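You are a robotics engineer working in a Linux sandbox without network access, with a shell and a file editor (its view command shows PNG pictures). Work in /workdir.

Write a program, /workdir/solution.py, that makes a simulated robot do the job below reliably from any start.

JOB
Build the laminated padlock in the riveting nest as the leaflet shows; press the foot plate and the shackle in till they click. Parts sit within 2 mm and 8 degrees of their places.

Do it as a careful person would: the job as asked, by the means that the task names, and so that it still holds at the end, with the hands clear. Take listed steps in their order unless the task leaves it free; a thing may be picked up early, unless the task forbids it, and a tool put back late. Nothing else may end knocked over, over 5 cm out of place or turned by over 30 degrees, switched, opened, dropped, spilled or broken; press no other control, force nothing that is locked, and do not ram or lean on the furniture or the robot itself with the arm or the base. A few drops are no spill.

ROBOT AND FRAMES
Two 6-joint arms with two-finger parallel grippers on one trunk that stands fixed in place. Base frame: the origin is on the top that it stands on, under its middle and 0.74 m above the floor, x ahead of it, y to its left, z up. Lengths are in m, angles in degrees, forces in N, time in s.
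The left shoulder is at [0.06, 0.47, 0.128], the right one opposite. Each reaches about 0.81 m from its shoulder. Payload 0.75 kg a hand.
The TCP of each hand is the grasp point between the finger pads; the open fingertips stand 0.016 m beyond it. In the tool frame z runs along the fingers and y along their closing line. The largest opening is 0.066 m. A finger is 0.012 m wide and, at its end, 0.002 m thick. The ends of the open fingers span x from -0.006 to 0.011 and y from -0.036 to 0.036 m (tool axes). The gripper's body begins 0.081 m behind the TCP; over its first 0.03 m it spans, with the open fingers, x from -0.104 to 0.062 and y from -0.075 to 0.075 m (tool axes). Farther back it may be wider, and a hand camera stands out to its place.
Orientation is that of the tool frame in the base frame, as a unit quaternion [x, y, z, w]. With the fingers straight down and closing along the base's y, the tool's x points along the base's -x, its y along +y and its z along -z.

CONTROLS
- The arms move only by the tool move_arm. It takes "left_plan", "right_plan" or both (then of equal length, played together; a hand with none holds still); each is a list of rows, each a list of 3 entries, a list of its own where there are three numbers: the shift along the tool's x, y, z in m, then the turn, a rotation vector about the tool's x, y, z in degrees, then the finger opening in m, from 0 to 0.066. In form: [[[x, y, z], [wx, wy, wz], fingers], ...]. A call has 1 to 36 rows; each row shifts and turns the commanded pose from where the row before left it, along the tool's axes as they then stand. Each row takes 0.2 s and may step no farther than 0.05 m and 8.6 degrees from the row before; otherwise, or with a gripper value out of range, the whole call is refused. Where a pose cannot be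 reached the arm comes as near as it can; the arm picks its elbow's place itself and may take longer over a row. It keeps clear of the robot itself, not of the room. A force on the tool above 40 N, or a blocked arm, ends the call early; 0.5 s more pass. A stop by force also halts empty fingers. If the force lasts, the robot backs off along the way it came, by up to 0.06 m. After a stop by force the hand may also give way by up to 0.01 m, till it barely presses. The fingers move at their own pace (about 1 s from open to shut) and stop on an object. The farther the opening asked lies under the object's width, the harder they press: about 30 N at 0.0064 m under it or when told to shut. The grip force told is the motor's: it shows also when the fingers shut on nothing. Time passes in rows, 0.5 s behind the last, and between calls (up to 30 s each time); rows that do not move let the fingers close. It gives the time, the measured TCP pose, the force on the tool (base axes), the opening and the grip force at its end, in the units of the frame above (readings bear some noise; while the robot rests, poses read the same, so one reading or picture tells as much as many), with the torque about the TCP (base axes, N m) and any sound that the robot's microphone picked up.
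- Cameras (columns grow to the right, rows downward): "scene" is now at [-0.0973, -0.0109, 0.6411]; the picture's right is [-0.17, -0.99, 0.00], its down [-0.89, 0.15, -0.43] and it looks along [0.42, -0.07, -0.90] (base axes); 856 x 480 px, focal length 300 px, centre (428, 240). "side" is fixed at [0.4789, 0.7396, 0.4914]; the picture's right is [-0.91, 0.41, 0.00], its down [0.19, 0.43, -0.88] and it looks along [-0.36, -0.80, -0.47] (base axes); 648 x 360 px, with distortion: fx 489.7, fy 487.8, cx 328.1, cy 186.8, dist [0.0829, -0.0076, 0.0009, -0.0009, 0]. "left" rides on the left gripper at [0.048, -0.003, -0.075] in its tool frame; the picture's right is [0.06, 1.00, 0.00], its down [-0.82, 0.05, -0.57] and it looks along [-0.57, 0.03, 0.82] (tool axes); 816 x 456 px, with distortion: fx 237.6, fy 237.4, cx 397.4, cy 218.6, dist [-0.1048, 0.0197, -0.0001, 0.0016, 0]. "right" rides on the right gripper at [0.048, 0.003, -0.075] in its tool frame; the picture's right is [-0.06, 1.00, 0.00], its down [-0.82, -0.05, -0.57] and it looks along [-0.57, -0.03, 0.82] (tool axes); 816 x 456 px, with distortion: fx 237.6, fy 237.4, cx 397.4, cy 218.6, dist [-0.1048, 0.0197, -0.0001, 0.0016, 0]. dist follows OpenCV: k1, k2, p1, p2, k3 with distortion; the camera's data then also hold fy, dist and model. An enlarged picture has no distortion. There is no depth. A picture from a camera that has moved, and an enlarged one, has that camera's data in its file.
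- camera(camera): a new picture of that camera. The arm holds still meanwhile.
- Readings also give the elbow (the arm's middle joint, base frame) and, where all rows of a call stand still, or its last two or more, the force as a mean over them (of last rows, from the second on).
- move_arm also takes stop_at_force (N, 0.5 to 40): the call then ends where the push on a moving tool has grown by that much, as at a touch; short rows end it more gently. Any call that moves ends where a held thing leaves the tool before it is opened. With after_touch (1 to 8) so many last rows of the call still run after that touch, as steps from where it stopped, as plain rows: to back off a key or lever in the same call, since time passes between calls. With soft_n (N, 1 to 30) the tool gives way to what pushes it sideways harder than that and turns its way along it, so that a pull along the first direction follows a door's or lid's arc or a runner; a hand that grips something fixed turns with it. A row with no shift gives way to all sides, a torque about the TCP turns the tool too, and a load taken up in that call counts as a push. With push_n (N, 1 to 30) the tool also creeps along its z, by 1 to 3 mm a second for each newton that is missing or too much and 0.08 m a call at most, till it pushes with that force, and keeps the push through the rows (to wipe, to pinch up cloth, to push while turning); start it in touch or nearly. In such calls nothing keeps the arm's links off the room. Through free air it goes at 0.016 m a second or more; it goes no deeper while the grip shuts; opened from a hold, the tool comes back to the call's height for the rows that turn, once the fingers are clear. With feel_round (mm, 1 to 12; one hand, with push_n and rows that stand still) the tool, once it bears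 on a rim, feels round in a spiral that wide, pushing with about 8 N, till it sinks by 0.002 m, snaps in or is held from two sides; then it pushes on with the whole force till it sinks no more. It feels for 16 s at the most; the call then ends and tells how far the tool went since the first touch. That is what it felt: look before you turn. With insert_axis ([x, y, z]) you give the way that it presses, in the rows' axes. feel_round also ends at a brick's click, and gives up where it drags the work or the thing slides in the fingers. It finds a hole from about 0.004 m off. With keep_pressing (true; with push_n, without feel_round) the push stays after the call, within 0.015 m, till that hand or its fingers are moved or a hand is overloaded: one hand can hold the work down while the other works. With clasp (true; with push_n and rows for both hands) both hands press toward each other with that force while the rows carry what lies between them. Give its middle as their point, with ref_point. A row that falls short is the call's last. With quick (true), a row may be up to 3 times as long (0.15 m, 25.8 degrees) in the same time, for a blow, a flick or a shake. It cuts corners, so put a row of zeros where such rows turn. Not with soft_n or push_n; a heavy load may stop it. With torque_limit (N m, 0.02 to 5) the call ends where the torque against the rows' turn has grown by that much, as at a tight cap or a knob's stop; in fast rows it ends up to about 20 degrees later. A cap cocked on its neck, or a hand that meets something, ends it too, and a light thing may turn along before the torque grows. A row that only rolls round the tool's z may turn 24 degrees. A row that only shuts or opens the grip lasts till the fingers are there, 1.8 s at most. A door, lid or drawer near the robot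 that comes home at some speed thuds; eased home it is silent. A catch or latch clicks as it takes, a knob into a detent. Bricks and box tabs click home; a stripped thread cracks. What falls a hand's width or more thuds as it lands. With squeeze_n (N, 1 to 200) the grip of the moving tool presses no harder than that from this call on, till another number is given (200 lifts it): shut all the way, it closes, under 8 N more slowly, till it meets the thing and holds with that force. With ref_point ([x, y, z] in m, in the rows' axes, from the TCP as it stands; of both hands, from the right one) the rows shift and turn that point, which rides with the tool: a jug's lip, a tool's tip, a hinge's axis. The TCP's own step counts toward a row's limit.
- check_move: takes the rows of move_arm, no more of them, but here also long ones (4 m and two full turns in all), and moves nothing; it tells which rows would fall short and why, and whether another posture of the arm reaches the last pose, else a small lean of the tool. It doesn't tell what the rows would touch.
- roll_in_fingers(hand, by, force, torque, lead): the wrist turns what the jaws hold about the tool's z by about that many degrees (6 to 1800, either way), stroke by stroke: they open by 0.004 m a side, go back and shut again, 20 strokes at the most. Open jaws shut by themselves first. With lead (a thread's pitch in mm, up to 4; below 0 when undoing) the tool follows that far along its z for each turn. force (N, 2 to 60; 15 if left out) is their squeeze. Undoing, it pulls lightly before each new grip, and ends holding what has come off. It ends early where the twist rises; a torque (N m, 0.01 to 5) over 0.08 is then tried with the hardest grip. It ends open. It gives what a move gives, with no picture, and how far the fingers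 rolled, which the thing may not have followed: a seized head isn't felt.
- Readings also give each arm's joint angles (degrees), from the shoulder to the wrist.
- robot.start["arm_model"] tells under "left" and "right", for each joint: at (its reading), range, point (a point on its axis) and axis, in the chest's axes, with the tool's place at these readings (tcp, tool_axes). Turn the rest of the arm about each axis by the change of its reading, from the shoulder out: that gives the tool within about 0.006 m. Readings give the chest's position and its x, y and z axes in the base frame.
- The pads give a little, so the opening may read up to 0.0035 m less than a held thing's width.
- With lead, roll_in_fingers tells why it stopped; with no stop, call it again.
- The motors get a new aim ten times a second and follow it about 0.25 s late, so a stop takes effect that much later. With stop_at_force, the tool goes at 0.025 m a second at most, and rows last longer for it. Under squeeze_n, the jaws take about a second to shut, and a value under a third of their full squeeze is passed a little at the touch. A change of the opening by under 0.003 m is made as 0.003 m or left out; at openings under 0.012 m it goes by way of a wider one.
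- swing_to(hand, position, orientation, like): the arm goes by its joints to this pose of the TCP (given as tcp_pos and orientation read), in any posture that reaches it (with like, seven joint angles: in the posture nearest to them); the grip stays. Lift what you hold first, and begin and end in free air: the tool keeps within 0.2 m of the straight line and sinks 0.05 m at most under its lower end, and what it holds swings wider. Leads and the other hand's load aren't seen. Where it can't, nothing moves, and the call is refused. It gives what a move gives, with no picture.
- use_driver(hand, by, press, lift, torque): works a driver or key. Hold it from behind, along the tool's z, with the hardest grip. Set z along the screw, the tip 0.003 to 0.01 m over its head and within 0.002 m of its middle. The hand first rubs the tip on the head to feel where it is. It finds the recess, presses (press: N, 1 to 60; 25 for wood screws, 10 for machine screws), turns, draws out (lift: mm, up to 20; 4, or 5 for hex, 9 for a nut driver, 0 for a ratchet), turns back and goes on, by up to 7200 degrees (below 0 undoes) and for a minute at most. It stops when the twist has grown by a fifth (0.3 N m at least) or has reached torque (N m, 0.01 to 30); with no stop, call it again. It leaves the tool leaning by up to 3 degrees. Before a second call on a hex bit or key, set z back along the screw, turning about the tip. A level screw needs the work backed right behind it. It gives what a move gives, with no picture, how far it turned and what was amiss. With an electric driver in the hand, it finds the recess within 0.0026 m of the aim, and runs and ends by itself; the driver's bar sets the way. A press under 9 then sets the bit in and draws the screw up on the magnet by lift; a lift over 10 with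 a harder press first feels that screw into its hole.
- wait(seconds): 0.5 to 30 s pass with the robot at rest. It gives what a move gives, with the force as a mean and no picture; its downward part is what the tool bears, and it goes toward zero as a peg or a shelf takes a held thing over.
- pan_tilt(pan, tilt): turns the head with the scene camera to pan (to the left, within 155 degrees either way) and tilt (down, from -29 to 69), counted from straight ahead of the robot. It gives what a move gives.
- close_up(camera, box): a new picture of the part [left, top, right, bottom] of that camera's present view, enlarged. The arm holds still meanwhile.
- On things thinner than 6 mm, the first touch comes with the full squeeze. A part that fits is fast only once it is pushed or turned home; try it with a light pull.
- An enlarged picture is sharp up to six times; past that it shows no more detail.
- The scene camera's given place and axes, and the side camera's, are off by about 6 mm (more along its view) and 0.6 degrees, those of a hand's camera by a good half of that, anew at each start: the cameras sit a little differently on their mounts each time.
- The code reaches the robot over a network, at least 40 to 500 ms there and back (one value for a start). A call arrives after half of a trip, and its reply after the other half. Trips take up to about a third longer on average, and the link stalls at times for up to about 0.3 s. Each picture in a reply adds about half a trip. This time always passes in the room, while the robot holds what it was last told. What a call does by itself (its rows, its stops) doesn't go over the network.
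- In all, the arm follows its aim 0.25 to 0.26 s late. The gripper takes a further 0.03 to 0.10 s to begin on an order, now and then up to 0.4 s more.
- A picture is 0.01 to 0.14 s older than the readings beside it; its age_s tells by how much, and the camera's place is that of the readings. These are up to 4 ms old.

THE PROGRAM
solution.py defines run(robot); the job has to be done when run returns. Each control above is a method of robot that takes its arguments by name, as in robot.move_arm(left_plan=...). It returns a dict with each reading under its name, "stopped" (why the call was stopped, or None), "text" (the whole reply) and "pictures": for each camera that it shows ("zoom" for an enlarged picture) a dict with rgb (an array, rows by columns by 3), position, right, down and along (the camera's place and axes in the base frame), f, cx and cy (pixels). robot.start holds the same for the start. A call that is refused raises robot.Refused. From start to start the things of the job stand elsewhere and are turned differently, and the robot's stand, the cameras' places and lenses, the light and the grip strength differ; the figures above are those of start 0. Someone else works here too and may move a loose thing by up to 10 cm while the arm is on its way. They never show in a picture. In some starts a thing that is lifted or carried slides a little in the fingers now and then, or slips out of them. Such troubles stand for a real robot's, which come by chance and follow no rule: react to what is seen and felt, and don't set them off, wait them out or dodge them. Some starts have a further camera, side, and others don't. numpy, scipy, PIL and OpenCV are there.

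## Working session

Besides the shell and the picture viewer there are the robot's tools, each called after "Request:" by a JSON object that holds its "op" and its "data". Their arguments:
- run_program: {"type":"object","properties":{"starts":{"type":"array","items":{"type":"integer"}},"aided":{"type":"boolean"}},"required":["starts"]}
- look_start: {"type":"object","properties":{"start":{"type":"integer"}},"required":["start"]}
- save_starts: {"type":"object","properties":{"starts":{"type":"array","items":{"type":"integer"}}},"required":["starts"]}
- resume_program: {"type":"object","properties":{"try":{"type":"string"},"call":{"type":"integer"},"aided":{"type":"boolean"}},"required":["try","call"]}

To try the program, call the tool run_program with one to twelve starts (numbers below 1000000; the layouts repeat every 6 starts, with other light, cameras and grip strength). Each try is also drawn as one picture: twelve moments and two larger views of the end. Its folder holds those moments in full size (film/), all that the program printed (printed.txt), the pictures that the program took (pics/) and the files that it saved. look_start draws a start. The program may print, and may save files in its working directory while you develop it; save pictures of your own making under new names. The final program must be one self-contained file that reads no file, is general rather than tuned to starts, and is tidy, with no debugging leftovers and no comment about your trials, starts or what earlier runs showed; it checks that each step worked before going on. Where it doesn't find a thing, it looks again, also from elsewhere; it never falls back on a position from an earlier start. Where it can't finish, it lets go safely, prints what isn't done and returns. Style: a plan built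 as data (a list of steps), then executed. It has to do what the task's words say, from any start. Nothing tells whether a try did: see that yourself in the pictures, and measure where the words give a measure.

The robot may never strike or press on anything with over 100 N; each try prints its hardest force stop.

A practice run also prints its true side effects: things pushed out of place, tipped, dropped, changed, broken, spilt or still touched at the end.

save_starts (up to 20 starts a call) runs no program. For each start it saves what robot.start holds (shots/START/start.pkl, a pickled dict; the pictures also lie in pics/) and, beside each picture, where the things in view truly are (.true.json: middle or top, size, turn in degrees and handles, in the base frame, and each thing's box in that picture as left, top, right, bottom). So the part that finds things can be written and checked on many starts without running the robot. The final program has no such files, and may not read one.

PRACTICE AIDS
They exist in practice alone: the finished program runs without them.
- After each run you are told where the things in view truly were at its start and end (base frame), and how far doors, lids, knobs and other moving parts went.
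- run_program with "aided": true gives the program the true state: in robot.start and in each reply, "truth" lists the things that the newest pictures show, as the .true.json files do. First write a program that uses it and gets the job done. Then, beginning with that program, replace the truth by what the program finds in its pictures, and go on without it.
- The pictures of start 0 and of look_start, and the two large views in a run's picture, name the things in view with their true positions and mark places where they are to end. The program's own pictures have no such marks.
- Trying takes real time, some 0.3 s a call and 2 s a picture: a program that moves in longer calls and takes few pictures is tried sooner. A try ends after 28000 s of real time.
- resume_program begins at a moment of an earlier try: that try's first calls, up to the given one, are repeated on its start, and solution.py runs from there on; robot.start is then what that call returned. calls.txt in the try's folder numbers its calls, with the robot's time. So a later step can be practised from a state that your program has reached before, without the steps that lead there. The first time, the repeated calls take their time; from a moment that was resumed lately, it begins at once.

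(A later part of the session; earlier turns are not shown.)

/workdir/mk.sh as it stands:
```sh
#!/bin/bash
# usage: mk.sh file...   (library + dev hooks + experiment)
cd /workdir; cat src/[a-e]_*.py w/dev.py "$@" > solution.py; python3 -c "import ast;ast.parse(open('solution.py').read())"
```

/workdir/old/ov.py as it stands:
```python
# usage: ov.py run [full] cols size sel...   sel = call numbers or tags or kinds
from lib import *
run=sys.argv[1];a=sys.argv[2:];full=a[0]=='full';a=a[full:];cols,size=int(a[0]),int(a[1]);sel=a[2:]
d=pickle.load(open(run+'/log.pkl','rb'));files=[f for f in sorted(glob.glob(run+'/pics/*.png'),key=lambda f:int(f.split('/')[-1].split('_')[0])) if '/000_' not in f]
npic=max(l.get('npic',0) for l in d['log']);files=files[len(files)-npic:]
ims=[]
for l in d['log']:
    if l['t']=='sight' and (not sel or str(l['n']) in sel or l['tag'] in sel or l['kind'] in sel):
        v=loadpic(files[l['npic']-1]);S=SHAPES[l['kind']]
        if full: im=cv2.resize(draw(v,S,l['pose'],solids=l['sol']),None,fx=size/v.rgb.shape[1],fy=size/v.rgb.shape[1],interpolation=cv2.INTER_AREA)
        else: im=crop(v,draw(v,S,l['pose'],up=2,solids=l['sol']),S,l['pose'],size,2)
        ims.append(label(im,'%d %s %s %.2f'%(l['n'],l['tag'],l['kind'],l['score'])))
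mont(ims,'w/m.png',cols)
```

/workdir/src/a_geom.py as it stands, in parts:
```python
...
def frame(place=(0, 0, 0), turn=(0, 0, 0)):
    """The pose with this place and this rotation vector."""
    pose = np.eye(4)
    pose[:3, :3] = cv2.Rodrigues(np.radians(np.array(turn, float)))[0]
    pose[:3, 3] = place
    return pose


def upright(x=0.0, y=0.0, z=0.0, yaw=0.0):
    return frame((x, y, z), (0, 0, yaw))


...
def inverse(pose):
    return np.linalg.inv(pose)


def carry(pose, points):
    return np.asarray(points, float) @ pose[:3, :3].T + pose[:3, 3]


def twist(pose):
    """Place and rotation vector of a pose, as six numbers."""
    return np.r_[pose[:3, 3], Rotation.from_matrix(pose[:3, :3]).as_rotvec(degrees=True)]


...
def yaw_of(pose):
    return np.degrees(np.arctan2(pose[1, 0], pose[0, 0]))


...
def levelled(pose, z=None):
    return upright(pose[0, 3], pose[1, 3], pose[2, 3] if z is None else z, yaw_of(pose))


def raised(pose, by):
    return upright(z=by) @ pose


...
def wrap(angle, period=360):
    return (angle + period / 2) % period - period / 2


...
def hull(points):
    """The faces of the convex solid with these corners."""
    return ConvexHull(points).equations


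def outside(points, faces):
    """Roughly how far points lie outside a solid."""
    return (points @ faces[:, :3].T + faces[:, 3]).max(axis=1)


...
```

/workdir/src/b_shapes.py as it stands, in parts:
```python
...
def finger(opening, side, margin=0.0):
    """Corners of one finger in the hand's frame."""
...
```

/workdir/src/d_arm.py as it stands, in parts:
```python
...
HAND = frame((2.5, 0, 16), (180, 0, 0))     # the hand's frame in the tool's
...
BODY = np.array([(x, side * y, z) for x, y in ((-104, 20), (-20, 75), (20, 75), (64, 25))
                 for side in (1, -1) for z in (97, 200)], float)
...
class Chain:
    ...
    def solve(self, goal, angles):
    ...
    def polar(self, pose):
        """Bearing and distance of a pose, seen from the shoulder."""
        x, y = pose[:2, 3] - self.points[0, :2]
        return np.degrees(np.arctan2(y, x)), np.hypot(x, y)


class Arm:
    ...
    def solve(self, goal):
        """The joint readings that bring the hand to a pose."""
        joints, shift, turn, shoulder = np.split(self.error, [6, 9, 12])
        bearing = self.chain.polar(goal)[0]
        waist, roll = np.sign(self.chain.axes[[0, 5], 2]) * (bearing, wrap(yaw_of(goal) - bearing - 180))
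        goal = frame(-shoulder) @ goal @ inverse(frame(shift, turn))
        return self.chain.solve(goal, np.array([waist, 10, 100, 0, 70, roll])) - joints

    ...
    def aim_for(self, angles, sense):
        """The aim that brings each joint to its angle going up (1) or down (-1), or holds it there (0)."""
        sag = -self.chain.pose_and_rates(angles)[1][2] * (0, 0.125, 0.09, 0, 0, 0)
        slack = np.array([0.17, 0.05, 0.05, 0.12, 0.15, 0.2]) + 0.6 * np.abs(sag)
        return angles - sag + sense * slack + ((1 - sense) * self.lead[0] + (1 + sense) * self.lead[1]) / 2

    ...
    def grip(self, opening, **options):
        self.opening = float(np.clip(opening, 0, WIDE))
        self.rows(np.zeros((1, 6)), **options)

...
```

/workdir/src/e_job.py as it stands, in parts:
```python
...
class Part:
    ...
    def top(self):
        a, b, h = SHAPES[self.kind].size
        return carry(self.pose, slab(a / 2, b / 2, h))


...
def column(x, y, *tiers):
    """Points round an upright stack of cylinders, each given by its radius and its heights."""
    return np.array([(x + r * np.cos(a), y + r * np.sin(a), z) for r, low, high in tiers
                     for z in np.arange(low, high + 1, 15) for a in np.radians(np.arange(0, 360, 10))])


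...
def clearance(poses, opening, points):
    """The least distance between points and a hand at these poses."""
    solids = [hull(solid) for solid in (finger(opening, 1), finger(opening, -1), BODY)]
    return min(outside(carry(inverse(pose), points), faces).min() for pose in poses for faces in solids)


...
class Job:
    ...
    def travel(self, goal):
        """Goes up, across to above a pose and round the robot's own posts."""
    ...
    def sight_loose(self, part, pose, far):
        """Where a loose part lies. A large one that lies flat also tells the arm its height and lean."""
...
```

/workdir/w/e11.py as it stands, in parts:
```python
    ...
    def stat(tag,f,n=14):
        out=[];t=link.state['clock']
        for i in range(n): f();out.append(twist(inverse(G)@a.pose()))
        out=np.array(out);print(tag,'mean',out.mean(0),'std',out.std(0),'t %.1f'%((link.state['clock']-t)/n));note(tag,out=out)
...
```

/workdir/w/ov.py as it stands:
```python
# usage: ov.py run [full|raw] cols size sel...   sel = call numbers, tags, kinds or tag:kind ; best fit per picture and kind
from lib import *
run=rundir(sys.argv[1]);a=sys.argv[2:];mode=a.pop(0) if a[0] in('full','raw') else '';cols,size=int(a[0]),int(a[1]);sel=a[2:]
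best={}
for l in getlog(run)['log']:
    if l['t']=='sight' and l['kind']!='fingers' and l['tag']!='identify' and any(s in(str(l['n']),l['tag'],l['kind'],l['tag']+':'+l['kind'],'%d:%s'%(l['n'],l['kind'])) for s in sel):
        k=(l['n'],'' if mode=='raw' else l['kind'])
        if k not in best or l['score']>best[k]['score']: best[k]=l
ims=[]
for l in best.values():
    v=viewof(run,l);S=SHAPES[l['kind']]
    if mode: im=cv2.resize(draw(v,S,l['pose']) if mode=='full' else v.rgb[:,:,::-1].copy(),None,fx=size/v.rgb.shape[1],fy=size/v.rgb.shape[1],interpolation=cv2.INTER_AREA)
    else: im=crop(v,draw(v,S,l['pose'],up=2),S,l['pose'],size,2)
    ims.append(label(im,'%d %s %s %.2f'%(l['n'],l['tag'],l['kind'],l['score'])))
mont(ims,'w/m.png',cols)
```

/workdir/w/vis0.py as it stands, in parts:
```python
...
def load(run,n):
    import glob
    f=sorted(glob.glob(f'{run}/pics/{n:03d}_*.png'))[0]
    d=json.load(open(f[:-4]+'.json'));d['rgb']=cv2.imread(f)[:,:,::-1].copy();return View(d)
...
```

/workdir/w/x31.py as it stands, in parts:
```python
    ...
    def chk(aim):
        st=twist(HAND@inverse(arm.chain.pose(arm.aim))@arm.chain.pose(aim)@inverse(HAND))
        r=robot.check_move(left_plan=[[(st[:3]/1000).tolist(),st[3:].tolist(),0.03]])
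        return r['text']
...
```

```bash
cd /workdir && cat src/[a-e]_*.py > w/cur.py && cat > w/t31.py <<'E'
from cur import *
import pickle
out,sh=pickle.load(open('/workdir/runs/031_start16/chk.pkl','rb'))
from collections import Counter
def cls(t):
    if 'every row' in t: return 'ok'
    if 'another posture' in t: return 'other'
    if 'no clear posture' in t: return 'no'
    return t[:80]
print(Counter(cls(o[-1]) for o in out))
posts=column(*sh,(108,15,15),(72,30,240))
import re
rows=[]
for g,aim,r,z,roll,lean,bb,t in out:
    c=clearance([g],30,posts)
    rows.append((c,cls(t),r,z,roll,twist(inverse(levelled(g))@g)[4],bb,aim[1],aim[2],aim[4]))
rows.sort()
import numpy as np
for lo in range(-40,60,5):
    s=[x for x in rows if lo<=x[0]<lo+5]
    print(lo,Counter(x[1] for x in s))
for x in rows:
    if (x[1]=='no' and x[0]>8) or (x[1]!='no' and x[0]<0): print(x[1],np.round([x[0],*x[2:]]))
E
cd w && python3 t31.py
```

```text
Counter({'ok': 184, 'no': 138, 'other': 8})
-40 Counter({'no': 4})
-35 Counter({'no': 3})
-30 Counter({'no': 7})
-25 Counter({'no': 5})
-20 Counter({'no': 11, 'ok': 1})
-15 Counter({'no': 11})
-10 Counter({'no': 5, 'ok': 2})
-5 Counter({'no': 27, 'ok': 4})
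0 Counter({'no': 14, 'ok': 6, 'other': 1})
5 Counter({'no': 12, 'ok': 7})
10 Counter({'no': 18, 'ok': 11, 'other': 1})
15 Counter({'ok': 17, 'no': 4})
20 Counter({'ok': 26, 'no': 4, 'other': 1})
25 Counter({'ok': 25, 'no': 4, 'other': 1})
30 Counter({'ok': 23, 'other': 3, 'no': 1})
35 Counter({'ok': 19, 'no': 3})
40 Counter({'ok': 11, 'other': 1})
45 Counter({'ok': 7, 'no': 1})
50 Counter({'ok': 14})
55 Counter({'ok': 3})
ok [ -17.  147.   60.  153.    0. -100.  -35.  151.   64.]
ok [ -10.  139.   60. -110.    0.  -65.  -37.  152.   65.]
ok [ -6. 155.  30. 148.   0. -76. -29. 154.  55.]
ok [  -5.  168.   30. -160.    0.  -76.  -25.  152.   53.]
ok [  -4.  134.   60.  -20.    0. -135.  -37.  152.   65.]
ok [ -2. 148.  60. -74.   0. -98. -34. 151.  64.]
ok [ -0. 108.   3.  24. -33. -79.  -1. 147.  67.]
no [   8.  135.   60. -123.   20. -118.  -24.  147.   74.]
no [   9.  149.   30.   83.  -20. -127.  -21.  152.   61.]
no [ 10. 150.   3.  96.  20. -79. -16. 155.  53.]
no [  10.  120.   30. -102.   45. -132.   -4.  149.   76.]
no [  10.  148.    3.   35.    0. -115.  -24.  158.   46.]
no [ 10. 139.   3.  50. -20. -45. -11. 150.  58.]
no [ 11. 117.  30. -26. -20. -57. -18. 150.  68.]
no [ 11. 121.  30. -38. -20. -79. -18. 150.  67.]
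no [  11.  114.   30.  -52.  -33. -136.   -9.  148.   73.]
no [  12.  108.   30.  -13.  -33. -134.   -6.  144.   75.]
no [ 12. 117.  30.  60. -45. -61.   1. 144.  77.]
no [  12.  129.   30. -124.   45.  -67.    2.  142.   79.]
no [  12.  147.   30.  -94.   33. -108.  -13.  150.   68.]
no [ 13. 112.  30.  21. -33. -66.  -6. 144.  75.]
no [ 13. 124.  30. -73. -45. -42.  -1. 146.  76.]
no [  13.  135.   60.   63.  -20. -122.  -24.  147.   73.]
no [  13.  141.   30. -129.   20. -120.  -17.  149.   66.]
no [ 14. 158.   3.  95.  20. -79. -14. 154.  53.]
no [ 14. 128.  60. 117.  33. -54. -16. 145.  80.]
no [  15.  132.    3.  -27.  -45. -132.   12.  136.   76.]
no [ 15. 140.   3. -52. -20. -41. -11. 151.  58.]
no [  15.  145.    3.  -97.   45. -126.    4.  148.   68.]
no [  15.  144.    3.  121.   33. -129.   -1.  146.   65.]
no [ 19. 140.  30. -59. -20. -94. -17. 149.  65.]
no [  19.  163.    3.   95.   20. -104.  -14.  153.   53.]
no [  20.  142.   30.   60.  -20. -117.  -17.  149.   64.]
no [  21.  148.    3.  117.   45. -125.    8.  141.   72.]
no [  21.  165.    3.   85.  -20. -135.  -12.  152.   52.]
no [  24.  124.   60.   70.  -45. -120.   -6.  144.   84.]
no [  28.  116.   60.   24.  -33. -127.  -11.  141.   82.]
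no [  28.  159.    3.   96.   45. -138.    6.  146.   68.]
no [  28.  126.   60.   65.  -45. -127.   -5.  142.   84.]
no [ 29. 161.   3.  85. -45. -48.   7. 146.  67.]
no [  32.  169.    3.  -53.  -20. -129.   -6.  145.   58.]
no [  37.  142.   60.  -61.  -45. -138.   -2.  138.   85.]
no [  38.  159.   30.  145.   45. -138.    9.  132.   83.]
no [  39.  160.   30.  -73.  -45. -117.    3.  141.   76.]
no [  47.  184.    3.  121.   33. -135.    4.  138.   66.]
```

```bash
cd /workdir && python3 - <<'E'
import cv2,numpy as np
a=cv2.imread('runs/029_start16/film/04_187s.png');b=cv2.imread('runs/029_start16/film/07_555s.png');print(a.shape)
c=cv2.imread('shots/16/pics/000_side.png')
h=500
cv2.imwrite('w/m.png',np.hstack([cv2.resize(x,(int(x.shape[1]*h/x.shape[0]),h)) for x in (a,b)]))
E
```

```text
(400, 640, 3)
```

View /workdir/w/m.png

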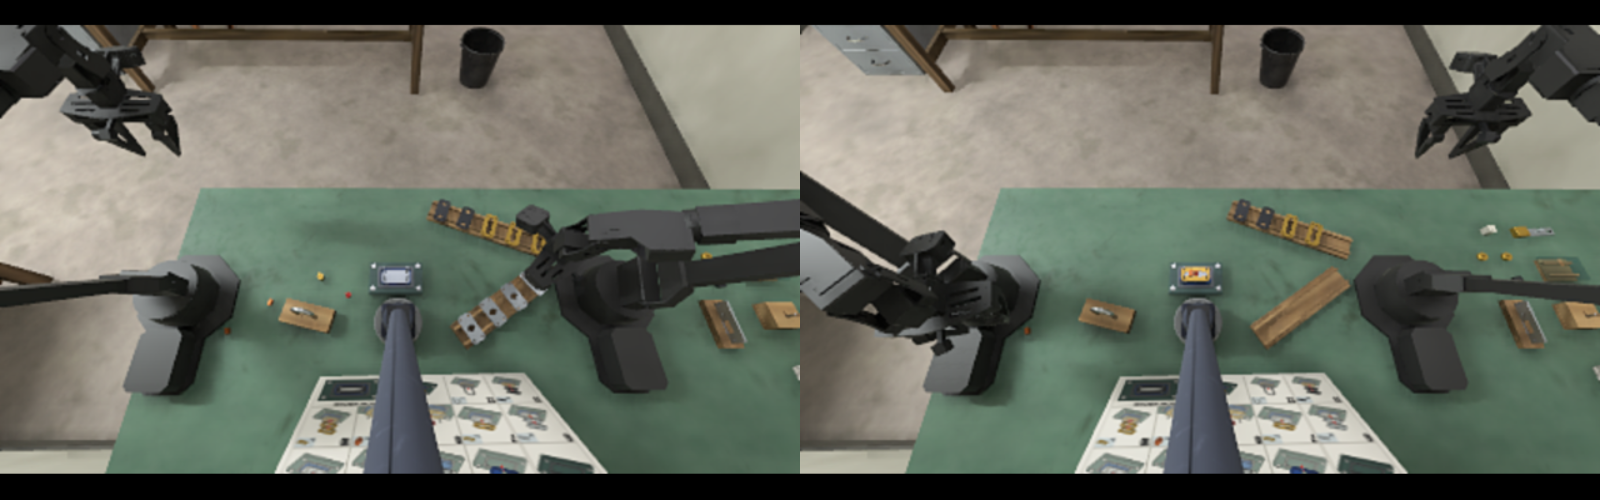

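```bash
cd /workdir && cat > w/x32.py <<'E'
RESUME[0]=('029_start16',13)
def run(robot):
    job=Job(robot);arm=job.arm
    out=[]
    part=[p for p in job.loose if p.kind=='dog'][0]
    b,d=arm.chain.polar(part.pose)
    job.travel(upright(*part.pose[:2,3],0,b+180)@frame(turn=(0,-20,0)))
    pose=job.sight_loose(part,part.pose,True)
    arm.grip(26)
    def chk(g):
        aim=arm.aim_for(arm.solve(g),np.zeros(6))
        st=twist(HAND@inverse(arm.chain.pose(arm.aim))@arm.chain.pose(aim)@inverse(HAND))
        t=robot.check_move(left_plan=[[(st[:3]/1000).tolist(),st[3:].tolist(),0.026]])['text']
        return 'ok' if 'every row' in t else 'other' if 'another posture' in t else 'no'
    things=np.vstack([job.rests]+[p.top() for p in job.loose if p is not part])
    for yaw in (0,90,180,270):
      for tw in (0,18,-18):
        for lean in (14,-14,22,-22,33,-33,45,-45):
          for side in (0,12,-12):
            g=pose@upright(z=6.5,yaw=yaw+tw)@frame(turn=(0,lean,0))@frame(turn=(side,0,0))
            out_=g[:2,2]@np.array([np.cos(np.radians(b)),np.sin(np.radians(b))])
            if out_<0.15 or carry(g,BODY)[:,2].min()<8: continue
            r=chk(g)
            out.append('yaw%d tw%d lean%d side%d roll%d %s %s things%.0f posts%.0f'%(yaw,tw,lean,side,wrap(yaw_of(g)-b-180),r,chk(raised(g,20)) if r!='no' else '',clearance([g],26,things),clearance([g],26,job.posts)))
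    open('chk.txt','w').write('\n'.join(out))
E
./mk.sh w/x32.py
```

```text
(no output)
```

Request:
{"op": "resume_program", "data": {"try": "029_start16", "call": 376}}

```text
start 16: the program ran to its end; ended at 538 s after 132 calls; force stops 0; side effects: none; picture: runs/032_start16/film.png
truly, at the start (base frame, m): padlock bumper middle [0.178, 0.21, 0.006], turned 103.0 degrees; bore plate middle [0.093, -0.311, 0.02], turned -143.0 degrees; bore plate middle [0.059, -0.26, 0.02], turned -148.0 degrees; bore plate middle [0.024, -0.208, 0.02], turned -145.0 degrees; bore plate middle [-0.01, -0.157, 0.02], turned -149.0 degrees; latch plate middle [0.192, -0.344, 0.02], turned 162.0 degrees; latch plate middle [0.215, -0.286, 0.02], turned 157.0 degrees; latch plate middle [0.238, -0.228, 0.02], turned 160.0 degrees; shackle plate middle [0.26, -0.171, 0.02], turned 156.0 degrees; shackle plate middle [0.283, -0.113, 0.02], turned 162.0 degrees; padlock core middle [0.108, 0.18, 0.011], turned 121.0 degrees; padlock cam middle [0.066, 0.113, 0.006], turned 118.0 degrees; locking dog middle [0.049, 0.288, 0.006], turned 70.0 degrees; locking dog middle [-0.013, 0.369, 0.006], turned 106.0 degrees; riveted foot plate middle [0.227, 0.299, 0.022], turned 87.0 degrees; padlock shackle middle [0.018, 0.197, 0.043], turned 76.0 degrees
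truly, at the end (base frame, m): padlock bumper middle [0.105, 0.005, 0.02], turned -90.0 degrees; bore plate middle [0.105, 0.005, 0.026], turned -90.0 degrees; bore plate middle [0.105, 0.005, 0.03], turned -90.0 degrees; bore plate middle [0.105, 0.005, 0.034], turned -90.0 degrees; latch plate middle [0.105, 0.006, 0.038], turned -90.0 degrees; latch plate middle [0.215, -0.286, 0.02], turned 157.0 degrees; latch plate middle [0.238, -0.228, 0.02], turned 160.0 degrees; shackle plate middle [0.26, -0.171, 0.02], turned 156.0 degrees; shackle plate middle [0.283, -0.113, 0.02], turned 162.0 degrees; padlock core middle [0.105, 0.005, 0.031], turned 90.0 degrees; padlock cam middle [0.105, 0.005, 0.042], turned 90.0 degrees; locking dog middle [0.105, 0.017, 0.042], turned 90.0 degrees; locking dog middle [-0.013, 0.369, 0.006], turned 106.0 degrees; riveted foot plate middle [0.105, 0.005, 0.038], turned 90.0 degrees; padlock shackle middle [0.018, 0.197, 0.043], turned 76.0 degrees; shackle stand middle [0.018, 0.197, 0.012], turned 76.0 degrees
restored clock 492.3 492.6
```

```bash
cd /workdir && wc -l runs/032_start16/chk.txt; grep -v " no " runs/032_start16/chk.txt
```

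```text
94 runs/032_start16/chk.txt
yaw0 tw0 lean-22 side-12 roll50 ok ok things10 posts5
yaw0 tw0 lean-33 side0 roll50 ok ok things-16 posts2
yaw0 tw0 lean-33 side-12 roll50 ok ok things-3 posts5
yaw0 tw18 lean-33 side-12 roll68 ok ok things-16 posts3
yaw0 tw-18 lean-22 side-12 roll32 ok ok things31 posts5
yaw0 tw-18 lean-33 side0 roll32 ok ok things6 posts3
yaw0 tw-18 lean-33 side12 roll32 ok ok things-16 posts2
yaw0 tw-18 lean-33 side-12 roll32 ok ok things19 posts5
yaw90 tw0 lean14 side-12 roll140 other other things50 posts3
yaw90 tw0 lean22 side-12 roll140 other ok things49 posts5
yaw90 tw18 lean14 side-12 roll158 other ok things45 posts-9
yaw90 tw18 lean22 side-12 roll158 ok ok things39 posts1
yaw90 tw18 lean33 side-12 roll158 ok ok things32 posts9
yaw90 tw18 lean45 side-12 roll158 ok ok things29 posts10
yaw90 tw-18 lean22 side-12 roll122 other other things61 posts0
yaw180 tw0 lean33 side12 roll-129 ok ok things23 posts5
yaw180 tw0 lean45 side0 roll-129 other ok things-7 posts2
yaw180 tw0 lean45 side12 roll-129 ok ok things-2 posts5
yaw180 tw18 lean33 side12 roll-111 other ok things17 posts3
yaw180 tw18 lean45 side12 roll-111 other ok things-13 posts3
yaw180 tw-18 lean22 side12 roll-147 other ok things43 posts5
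yaw180 tw-18 lean33 side0 roll-147 other ok things22 posts3
yaw180 tw-18 lean33 side12 roll-147 ok ok things30 posts5
yaw180 tw-18 lean33 side-12 roll-147 other other things18 posts1
yaw180 tw-18 lean45 side0 roll-147 ok ok things4 posts4
yaw180 tw-18 lean45 side12 roll-147 ok ok things17 posts5
yaw180 tw-18 lean45 side-12 roll-147 other other things-12 posts2
yaw270 tw0 lean-14 side12 roll-39 ok ok things50 posts4
yaw270 tw0 lean-22 side12 roll-39 ok ok things49 posts5
yaw270 tw18 lean-14 side12 roll-21 ok ok things45 posts8
yaw270 tw18 lean-22 side12 roll-21 ok ok things39 posts9
yaw270 tw18 lean-33 side12 roll-21 ok ok things32 posts9
```

```bash
cd /workdir/w && cat > t31b.py <<'E'
from cur import *
import pickle
out,sh=pickle.load(open('/workdir/runs/031_start16/chk.pkl','rb'))
ok=np.array(['no clear posture' not in o[-1] for o in out]);G=[o[0] for o in out]
low=np.array([carry(g,BODY)[:,2].min() for g in G])
def tail(w,h): return np.array([(sh[0]-x,sh[1]+s*w,z) for x in range(60,201,10) for s in(1,-1) for z in (15,h/2,h)])
def cl(p): return np.array([clearance([g],30,p) for g in G])
for R in (72,80,88):
  for top in (80,110,160,240):
    col=cl(column(*sh,(R,30,top),(40,top,240)))
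    for w,h in ((55,75),(70,90),(85,105)):
        c=np.minimum(col,cl(tail(w,h)))
        use=low>5
        best=max((np.mean((c[use]>t)==ok[use]),t) for t in range(-30,40))
        print(R,top,w,h,'%.3f %d'%best,use.sum())
E
python3 t31b.py
```

```text
72 80 55 75 0.868 24 296
72 80 70 90 0.838 24 296
72 80 85 105 0.814 19 296
72 110 55 75 0.858 20 296
72 110 70 90 0.838 26 296
72 110 85 105 0.824 19 296
72 160 55 75 0.865 15 296
72 160 70 90 0.834 3 296
72 160 85 105 0.821 14 296
72 240 55 75 0.868 15 296
72 240 70 90 0.845 3 296
72 240 85 105 0.824 14 296
80 80 55 75 0.902 24 296
80 80 70 90 0.868 21 296
80 80 85 105 0.845 18 296
80 110 55 75 0.875 21 296
80 110 70 90 0.858 21 296
80 110 85 105 0.828 13 296
80 160 55 75 0.855 6 296
80 160 70 90 0.848 6 296
80 160 85 105 0.824 6 296
80 240 55 75 0.855 10 296
80 240 70 90 0.851 8 296
80 240 85 105 0.824 10 296
88 80 55 75 0.919 20 296
88 80 70 90 0.885 20 296
88 80 85 105 0.855 19 296
88 110 55 75 0.895 13 296
88 110 70 90 0.861 13 296
88 110 85 105 0.848 13 296
88 160 55 75 0.858 2 296
88 160 70 90 0.861 2 296
88 160 85 105 0.834 2 296
88 240 55 75 0.851 2 296
88 240 70 90 0.858 2 296
88 240 85 105 0.838 -10 296
```

```bash
cd /workdir/w && cat > t31c.py <<'E'
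from cur import *
import pickle,itertools
out,sh=pickle.load(open('/workdir/runs/031_start16/chk.pkl','rb'))
ok=np.array(['no clear posture' not in o[-1] for o in out]);G=[o[0] for o in out]
low=np.array([carry(g,BODY)[:,2].min() for g in G]);use=low>5
def tail(w0,w,h): return np.array([(sh[0]-x,sh[1]+s*(w0+(w-w0)*x/200),z) for x in range(0,201,10) for s in(1,-1) for z in (15,h/2,h)])
F=[hull(s) for s in (finger(30,1),finger(30,-1))];B=[hull(BODY)]
def cl(p,S): return np.array([min(outside(carry(inverse(g),p),f).min() for f in S) for g in G])
res=[]
for R,top,R2 in itertools.product((80,90,100,108),(60,75,90),(30,50,70)):
    p=column(*sh,(105,15,15),(R,top-45,top),(R2,top,240))
    for w0,w,h in ((55,55,70),(90,50,70),(105,50,50)):
        q=np.vstack([p,tail(w0,w,h)])
        a,b=cl(q,F),cl(q,B)
        res.append(max((np.mean(((a>s)&(b>t))[use]==ok[use]),s,t) for t in range(-20,40,3) for s in range(-20,20,3))+(R,top,R2,w0,w,h))
for r in sorted(res)[::-1][:12]: print(np.round(r,3))
E
python3 t31c.py
```

```text
[  0.953  10.     16.    100.     75.     30.     55.     55.     70.   ]
[  0.946  10.      7.    100.     90.     30.     55.     55.     70.   ]
[  0.943  10.     16.    100.     75.     50.     55.     55.     70.   ]
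[  0.943  10.      7.    100.     90.     50.     55.     55.     70.   ]
[  0.943   4.     16.    108.     75.     30.     55.     55.     70.   ]
[  0.939   4.      4.    108.     90.     50.     55.     55.     70.   ]
[  0.939   4.      4.    108.     90.     30.     55.     55.     70.   ]
[  0.936  10.     22.    108.     60.     30.     55.     55.     70.   ]
[  0.936  10.     16.    100.     75.     30.     90.     50.     70.   ]
[  0.936   4.     16.    108.     75.     30.     90.     50.     70.   ]
[  0.936   4.     13.    108.     75.     50.     55.     55.     70.   ]
[  0.936   4.      4.    108.     90.     50.     90.     50.     70.   ]
```

```bash
cd /workdir && cat > w/stat.py <<'E'
# usage: stat.py tag runs...  : best fit per picture, summarised per kind
import sys,pickle,glob,numpy as np
from cur import *
np.set_printoptions(precision=1,suppress=True,linewidth=200)
tag=sys.argv[1];R={}
for pat in sys.argv[2:]:
  for d in sorted(glob.glob('/workdir/runs/%s*/log.pkl'%pat)):
    log=pickle.load(open(d,'rb'))['log'];best={};nest={}
    for l in log:
        if l['t']=='sight' and l['tag']==tag:
            k=(l['n'],l['kind'])
            if k not in best or l['score']>best[k]['score']: best[k]=l
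    for l in best.values(): R.setdefault(l['kind'],[]).append((l['score'],*twist(inverse(l['guess'])@l['pose']),d.split('/')[-2][:3]+'_'+d.split('/')[-2][9:]+':%d'%l['n']))
for k,v in R.items():
    a=np.array([x[:7] for x in v]);o=np.argsort(a[:,0])
    print('%-13s n%d score med %.2f'%(k,len(v),np.median(a[:,0])),'low',' '.join('%.2f@%s'%(a[i,0],v[i][7]) for i in o[:3]),'| z',np.percentile(a[:,3],[0,10,50,90,100]),'xy',np.abs(a[:,1:3]).max(0),'tilt',np.abs(a[:,4:6]).max(0))
E
cd w; for t in inspect measure_load find_seat view_nest sight_loose; do echo == $t; python3 stat.py $t 029_start12 029_start15; done; grep -n "SETBACK\|STEP\|TAKE" ../runs/029_start15/trace.txt | cut -c1-110 | sed -n 1,70p
```

```text
== inspect
bumper        n3 score med 0.92 low 0.62@029_15:45 0.92@029_15:103 0.94@029_12:57 | z [-0.   0.1  0.5  2.8  3.3] xy [0.4 0.3] tilt [0.2 0.2]
foot plate    n3 score med 0.83 low 0.52@029_15:139 0.83@029_12:90 0.86@029_15:176 | z [-0.6 -0.1  1.5  1.6  1.7] xy [0.8 0.5] tilt [0.3 1.8]
bore plate    n8 score med 0.86 low 0.81@029_15:315 0.86@029_12:239 0.86@029_15:214 | z [0.1 0.2 0.7 0.9 0.9] xy [0.6 0.7] tilt [0.2 0.4]
core          n3 score med 0.68 low 0.64@029_12:199 0.68@029_15:275 0.68@029_15:284 | z [0.1 0.3 1.2 1.9 2.1] xy [0.2 0.5] tilt [1.1 0.5]
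latch plate   n6 score med 0.85 low 0.79@029_15:551 0.82@029_15:374 0.84@029_12:456 | z [0.9 0.9 1.1 1.3 1.3] xy [0.5 0.6] tilt [0.3 0.7]
cam           n2 score med 0.82 low 0.73@029_15:403 0.90@029_12:349 | z [-0.7 -0.6 -0.1  0.4  0.5] xy [0.2 0.2] tilt [0.7 0.2]
dog           n4 score med 0.78 low 0.70@029_12:407 0.72@029_15:435 0.84@029_12:377 | z [-0.8 -0.8 -0.5  0.2  0.4] xy [0.1 0.6] tilt [0.8 0.4]
shackle plate n4 score med 0.78 low 0.76@029_15:630 0.77@029_15:659 0.80@029_12:510 | z [0.1 0.1 0.3 1.2 1.5] xy [0.5 0.4] tilt [0.3 1.1]
shackle       n2 score med 0.87 low 0.87@029_12:567 0.87@029_15:690 | z [1.8 1.8 1.8 1.9 1.9] xy [0.3 0.3] tilt [0.  0.4]
== measure_load
bumper        n2 score med 0.88 low 0.87@029_15:91 0.88@029_12:46 | z [-0.5 -0.5 -0.4 -0.3 -0.3] xy [0.3 0.1] tilt [0.2 0.2]
foot plate    n3 score med 0.83 low 0.55@029_15:122 0.83@029_15:165 0.84@029_12:73 | z [-0.3 -0.3 -0.2 -0.2 -0.2] xy [0.1 0.4] tilt [0.8 0.9]
bore plate    n8 score med 0.83 low 0.81@029_12:284 0.81@029_12:225 0.81@029_12:154 | z [-0.6 -0.5 -0.4 -0.3 -0.1] xy [0.9 0.1] tilt [0.2 0.3]
core          n2 score med 0.92 low 0.89@029_12:184 0.95@029_15:264 | z [-0.2 -0.2  0.   0.2  0.3] xy [0.4 0. ] tilt [0.1 0.7]
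latch plate   n6 score med 0.83 low 0.79@029_15:589 0.83@029_15:363 0.83@029_15:536 | z [-1.1 -0.9 -0.5 -0.3 -0.3] xy [1. 0.] tilt [0.3 0.3]
cam           n2 score med 0.87 low 0.85@029_15:393 0.90@029_12:339 | z [-0.2 -0.1  0.2  0.5  0.6] xy [0.6 0. ] tilt [0.5 0.9]
dog           n4 score med 0.98 low 0.97@029_15:485 0.98@029_12:367 0.98@029_15:423 | z [-1.1 -1.  -0.6  0.2  0.4] xy [0.9 0. ] tilt [0.2 0.9]
shackle plate n4 score med 0.81 low 0.77@029_12:499 0.79@029_15:619 0.83@029_12:526 | z [-0.8 -0.7 -0.4 -0.1 -0.1] xy [0.5 0. ] tilt [0.4 0.4]
shackle       n2 score med 0.96 low 0.95@029_15:676 0.97@029_12:555 | z [0.4 0.4 0.4 0.5 0.5] xy [0.4 0.5] tilt [0.5 0.6]
== find_seat
bumper        n2 score med 0.79 low 0.78@029_12:74 0.80@029_15:166 | z [0.1 0.1 0.1 0.2 0.2] xy [0.  0.8] tilt [0.1 0. ]
bore plate    n2 score med 0.76 low 0.72@029_12:185 0.81@029_15:265 | z [0.3 0.3 0.4 0.4 0.5] xy [0.3 0. ] tilt [0. 0.]
latch plate   n6 score med 0.75 low 0.36@029_15:486 0.72@029_12:368 0.73@029_12:340 | z [0.1 0.2 0.5 0.6 0.6] xy [0.5 0.3] tilt [0.  0.1]
== view_nest
nest          n67 score med 0.89 low 0.51@029_15:486 0.57@029_15:166 0.70@029_12:47 | z [-0.6 -0.4 -0.1  0.6  1.6] xy [0.8 1.3] tilt [0.1 0.1]
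== sight_loose
bumper        n8 score med 0.93 low 0.16@029_15:36 0.81@029_15:61 0.88@029_15:59 | z [0.  0.  0.3 0.8 0.8] xy [0.5 0.5] tilt [0.3 0.5]
foot plate    n6 score med 0.87 low 0.85@029_15:110 0.86@029_15:153 0.87@029_15:155 | z [-1.3 -0.6  0.3  0.5  0.7] xy [0.6 0.9] tilt [0.9 0.2]
bore plate    n25 score med 0.90 low 0.82@029_15:288 0.82@029_15:218 0.82@029_15:189 | z [-0.5 -0.5  0.1  0.6  0.9] xy [0.8 0.5] tilt [0.3 0.3]
core          n4 score med 0.86 low 0.84@029_15:252 0.85@029_12:170 0.86@029_12:172 | z [0.5 0.5 0.8 1.2 1.3] xy [0.7 0.2] tilt [0.1 0.1]
latch plate   n14 score med 0.86 low 0.82@029_15:353 0.84@029_15:555 0.84@029_15:522 | z [-0.4 -0.3  0.3  0.7  0.8] xy [0.5 0.5] tilt [0.5 0.4]
cam           n4 score med 0.82 low 0.80@029_15:381 0.81@029_12:329 0.84@029_15:379 | z [-0.   0.   0.2  0.4  0.4] xy [0.2 0.2] tilt [0.1 0.2]
dog           n12 score med 0.79 low 0.71@029_15:439 0.71@029_15:442 0.72@029_15:445 | z [-0.3 -0.2 -0.1  0.6  0.7] xy [0.7 0.4] tilt [0.2 0.5]
shackle plate n8 score med 0.86 low 0.77@029_12:516 0.78@029_12:489 0.83@029_12:487 | z [-0.6 -0.4  0.1  0.8  1.3] xy [0.7 0.5] tilt [0.2 0.2]
stand         n4 score med 0.92 low 0.86@029_15:664 0.90@029_15:666 0.93@029_12:542 | z [-0.2 -0.1  0.6  2.2  2.8] xy [2.5 0.9] tilt [0.3 0.3]
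1:0 STEP 0 survey  0.0 t=0 cpu=0
3:10 STEP 1 calibrate  0.0 t=7 cpu=17
15:30 STEP 2 put bumper 14 t=50 cpu=21
16:30 TAKE left bumper [ 75.4 -97.7] r567 roll-13 lean0 w 37 True room 8
19:36 SETBACK it isn't where it was
23:56 TAKE left bumper [ 73.2 -10.1] r447 roll76 lean20 w 2 False room 7
28:75 TAKE left bumper [200. 200.] r304 roll0 lean0 w 37 True room 37
41:103 STEP 3 put foot plate 16.5 t=146 cpu=41
42:105 TAKE right foot plate [  90.6 -311.3] r161 roll-28 lean0 w 58.4 True room 22
51:122 SETBACK it can't be made out in the fingers
56:150 TAKE right foot plate [  90.1 -310.7] r162 roll-24 lean0 w 58.4 True room 21
70:176 STEP 4 press foot plate 16.5 t=244 cpu=61
73:184 STEP 5 put bore plate 20.5 t=256 cpu=61
74:186 TAKE left bore plate [318.2 229.6] r352 roll41 lean0 w 32 True room 6
88:214 STEP 6 put bore plate 24.5 t=287 cpu=63
89:214 TAKE left bore plate [313.1 167.6] r394 roll43 lean0 w 32 True room 7
103:247 STEP 7 put core 20.5 t=320 cpu=65
104:249 TAKE right core [ 227.2 -127.4] r381 roll10 lean0 w 19 True room 12
118:275 SETBACK it doesn't sit in its place
121:284 STEP 8 put bore plate 28.5 t=361 cpu=67
122:284 TAKE left bore plate [308.1 105.8] r440 roll52 lean0 w 32 True room 6
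140:315 STEP 9 put bore plate 32.5 t=398 cpu=70
141:315 TAKE left bore plate [303.1  44. ] r490 roll52 lean0 w 32 True room 7
157:347 STEP 10 put latch plate 36.5 t=430 cpu=72
158:347 TAKE left latch plate [ 62.4 274.5] r195 roll84 lean0 w 32 True room 7
172:374 STEP 11 put cam 36.5 t=458 cpu=74
173:376 TAKE right cam [ 265.4 -143. ] r386 roll68 lean0 w 10 True room 43
187:403 STEP 12 put dog 36.5 t=490 cpu=76
188:403 TAKE right dog [ 107.9 -244.2] r229 roll3 lean0 w 14 True room 68
202:435 STEP 13 put dog 36.5 t=524 cpu=78
203:435 TAKE right dog [ 148.1 -386.2] r121 roll-94 lean32 w 14 False room -5
206:439 TAKE right dog [ 148.1 -386.2] r121 roll86 lean32 w 14 False room -5
209:442 TAKE right dog [ 148.1 -386.2] r121 roll-4 lean19 w 8 False room -9
214:469 TAKE right dog [ 180. -200.] r294 roll0 lean0 w 14 True room 25
228:501 STEP 14 put latch plate 40.5 t=597 cpu=81
231:517 TAKE left latch plate [ 59.6 212.2] r257 roll88 lean0 w 32 True room 6
249:551 STEP 15 put latch plate 44.5 t=660 cpu=83
250:551 TAKE left latch plate [ 65.1 336.9] r133 roll-1 lean19 w 64 False room 5
256:573 TAKE left latch plate [200. 200.] r304 roll0 lean0 w 32 True room 37
270:602 STEP 16 put shackle plate 48.5 t=716 cpu=87
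271:602 TAKE left shackle plate [ 56.8 149.9] r320 roll84 lean0 w 32 True room 7
285:630 STEP 17 put shackle plate 52.5 t=746 cpu=89
286:630 TAKE left shackle plate [54.1 87.8] r382 roll91 lean0 w 32 True room 4
300:659 STEP 18 put shackle 38 t=777 cpu=92
301:661 TAKE right shackle [ 257.9 -281.6] r273 roll24 lean0 w 9.5 True room 42
314:690 STEP 19 press shackle 38 t=813 cpu=96
317:702 STEP 20 clear  0.0 t=830 cpu=96
```

```bash
cd /workdir && python3 w/ov.py 029_start15 full 2 760 122 "165:foot plate" "486:latch plate" "275:core"; sed -n 42,69p runs/029_start15/trace.txt | cut -c1-150;  sed -n 203,227p runs/029_start15/trace.txt | cut -c1-150
```

```text
105 TAKE right foot plate [  90.6 -311.3] r161 roll-28 lean0 w 58.4 True room 22
108   sight_loose foot plate 0.87 [ 0.4 -0.5  0.3 -0.2 -0.1 -0.2]
110   sight_loose foot plate 0.85 [-0.5  0.3  0.2 -0.  -0.1 -0.2]
115   land [-0.2 -0.2 -0.1]
122   measure_load foot plate 0.55 [ 0.1 -0.2 -0.3  0.6 -0.9  3.3]
122   measure_load foot plate 0.43 [ 0.2 -0.2  0.1 -0.9 -0.5  0.1]
122   measure_load foot plate 0.40 [ 0.3  0.4  0.2  0.4 -0.1  1. ]
122   measure_load foot plate 0.42 [ 0.3 -0.1  0.5 -0.5 -0.4  1. ]
122   measure_load foot plate 0.42 [-0.3 -0.1  0.1  0.6 -0.8  1.1]
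122 SETBACK it can't be made out in the fingers
126   land [-0.1  0.  -0.1]
139   view_nest nest 0.92 [ 0.2  0.2  0.3 -0.   0.1 -0.1]
139   inspect foot plate 0.52 [-0.   0.1 -0.6  0.3 -1.8 -0.2]
150   survey nest(187,-1,90) late(65,336,0) late(62,274,175) late(59,212,-1) bote(308,105,176) bote(313,167,173) bote(303,44,172) bote(318,229,-1) shl
150 TAKE right foot plate [  90.1 -310.7] r162 roll-24 lean0 w 58.4 True room 21
153   sight_loose foot plate 0.86 [ 0.6  0.2  0.  -0.1 -0.1 -0.2]
155   sight_loose foot plate 0.87 [-0.3  0.4  0.3 -0.  -0.2 -0.2]
158   land [ 0.4 -0.6  0.3]
165   measure_load foot plate 0.83 [-0.1  0.4 -0.2 -0.1 -0.1 -0.2]
165   measure_load (array([-0.8,  0. , -0.1,  0.1, -0.1, -0.2]), 57.0)
166   view_nest nest 0.57 [-0.8 -1.2  0.6  0.1 -0.  -0.2]
166   find_seat bumper 0.80 [-0.  -0.8  0.2  0.1  0.   0. ]
168   land [ 0.  -0.  -0.4]
169   above [ 0.6 -0.3  4.  -0.2 -0.4 -0.3]
169   above [ 0.6 -0.3  4.  -0.2 -0.4 -0.3]
170   above [-0.  -1.3  1.  -0.  -0.2  0.3]
176   view_nest nest 0.87 [ 0.  -0.5 -0.1  0.  -0.1 -0.1]
176   inspect foot plate 0.86 [ 0.1  0.5  1.5 -0.  -0.1  0.2]
435 TAKE right dog [ 148.1 -386.2] r121 roll-94 lean32 w 14 False room -5
439   sight_loose dog 0.71 [-0.3 -0.1 -0.1  0.  -0.1 -2.2]
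439 REFUSED swing_to it found no way there; nothing moved
439 TAKE right dog [ 148.1 -386.2] r121 roll86 lean32 w 14 False room -5
442   sight_loose dog 0.71 [ 0.7  0.4 -0.1  0.  -0.1 -1.2]
442 REFUSED swing_to it found no way there; nothing moved
442 TAKE right dog [ 148.1 -386.2] r121 roll-4 lean19 w 8 False room -9
445   sight_loose dog 0.72 [ 0.  -0.3 -0.3  0.   0.  -1.8]
447   sight_loose dog 0.77 [ 0.1 -0.4  0.4  0.1  0.   0.3]
456   land [-1.   0.1  1. ]
465   land [-0.2 -0.  -0.7]
469 TAKE right dog [ 180. -200.] r294 roll0 lean0 w 14 True room 25
473   sight_loose dog 0.81 [-0.2 -0.3 -0.  -0.  -0.2 -2.1]
475   sight_loose dog 0.73 [-0.5  0.  -0.1  0.  -0.1  1.3]
478   land [-0.1 -0.1  0.2]
485   measure_load dog 0.97 [ 0.9  0.   0.4 -0.  -0.8 -0. ]
485   measure_load (array([ 0.1,  0. ,  1. , -0. , -0.8, -0. ]), 12.8)
486   view_nest nest 0.51 [ 0.  -1.3  1.6  0.   0.1  0.2]
486   find_seat latch plate 0.36 [ 0.3  0.3  0.1 -0.   0.  -0.1]
494   land [0.1 1.4 0.9]
495   above [ 0.7  0.8  0.1 -0.4 -0.5  0.1]
495   above [ 0.7  0.8  0.1 -0.4 -0.5  0.1]
495   above [ 0.7  0.8  0.1 -0.4 -0.5  0.1]
501   view_nest nest 0.90 [-0.3 -0.9 -0.5  0.   0.  -0. ]
501   inspect dog 0.87 [-0.   0.6  0.4 -0.8 -0.3 -0.1]
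```

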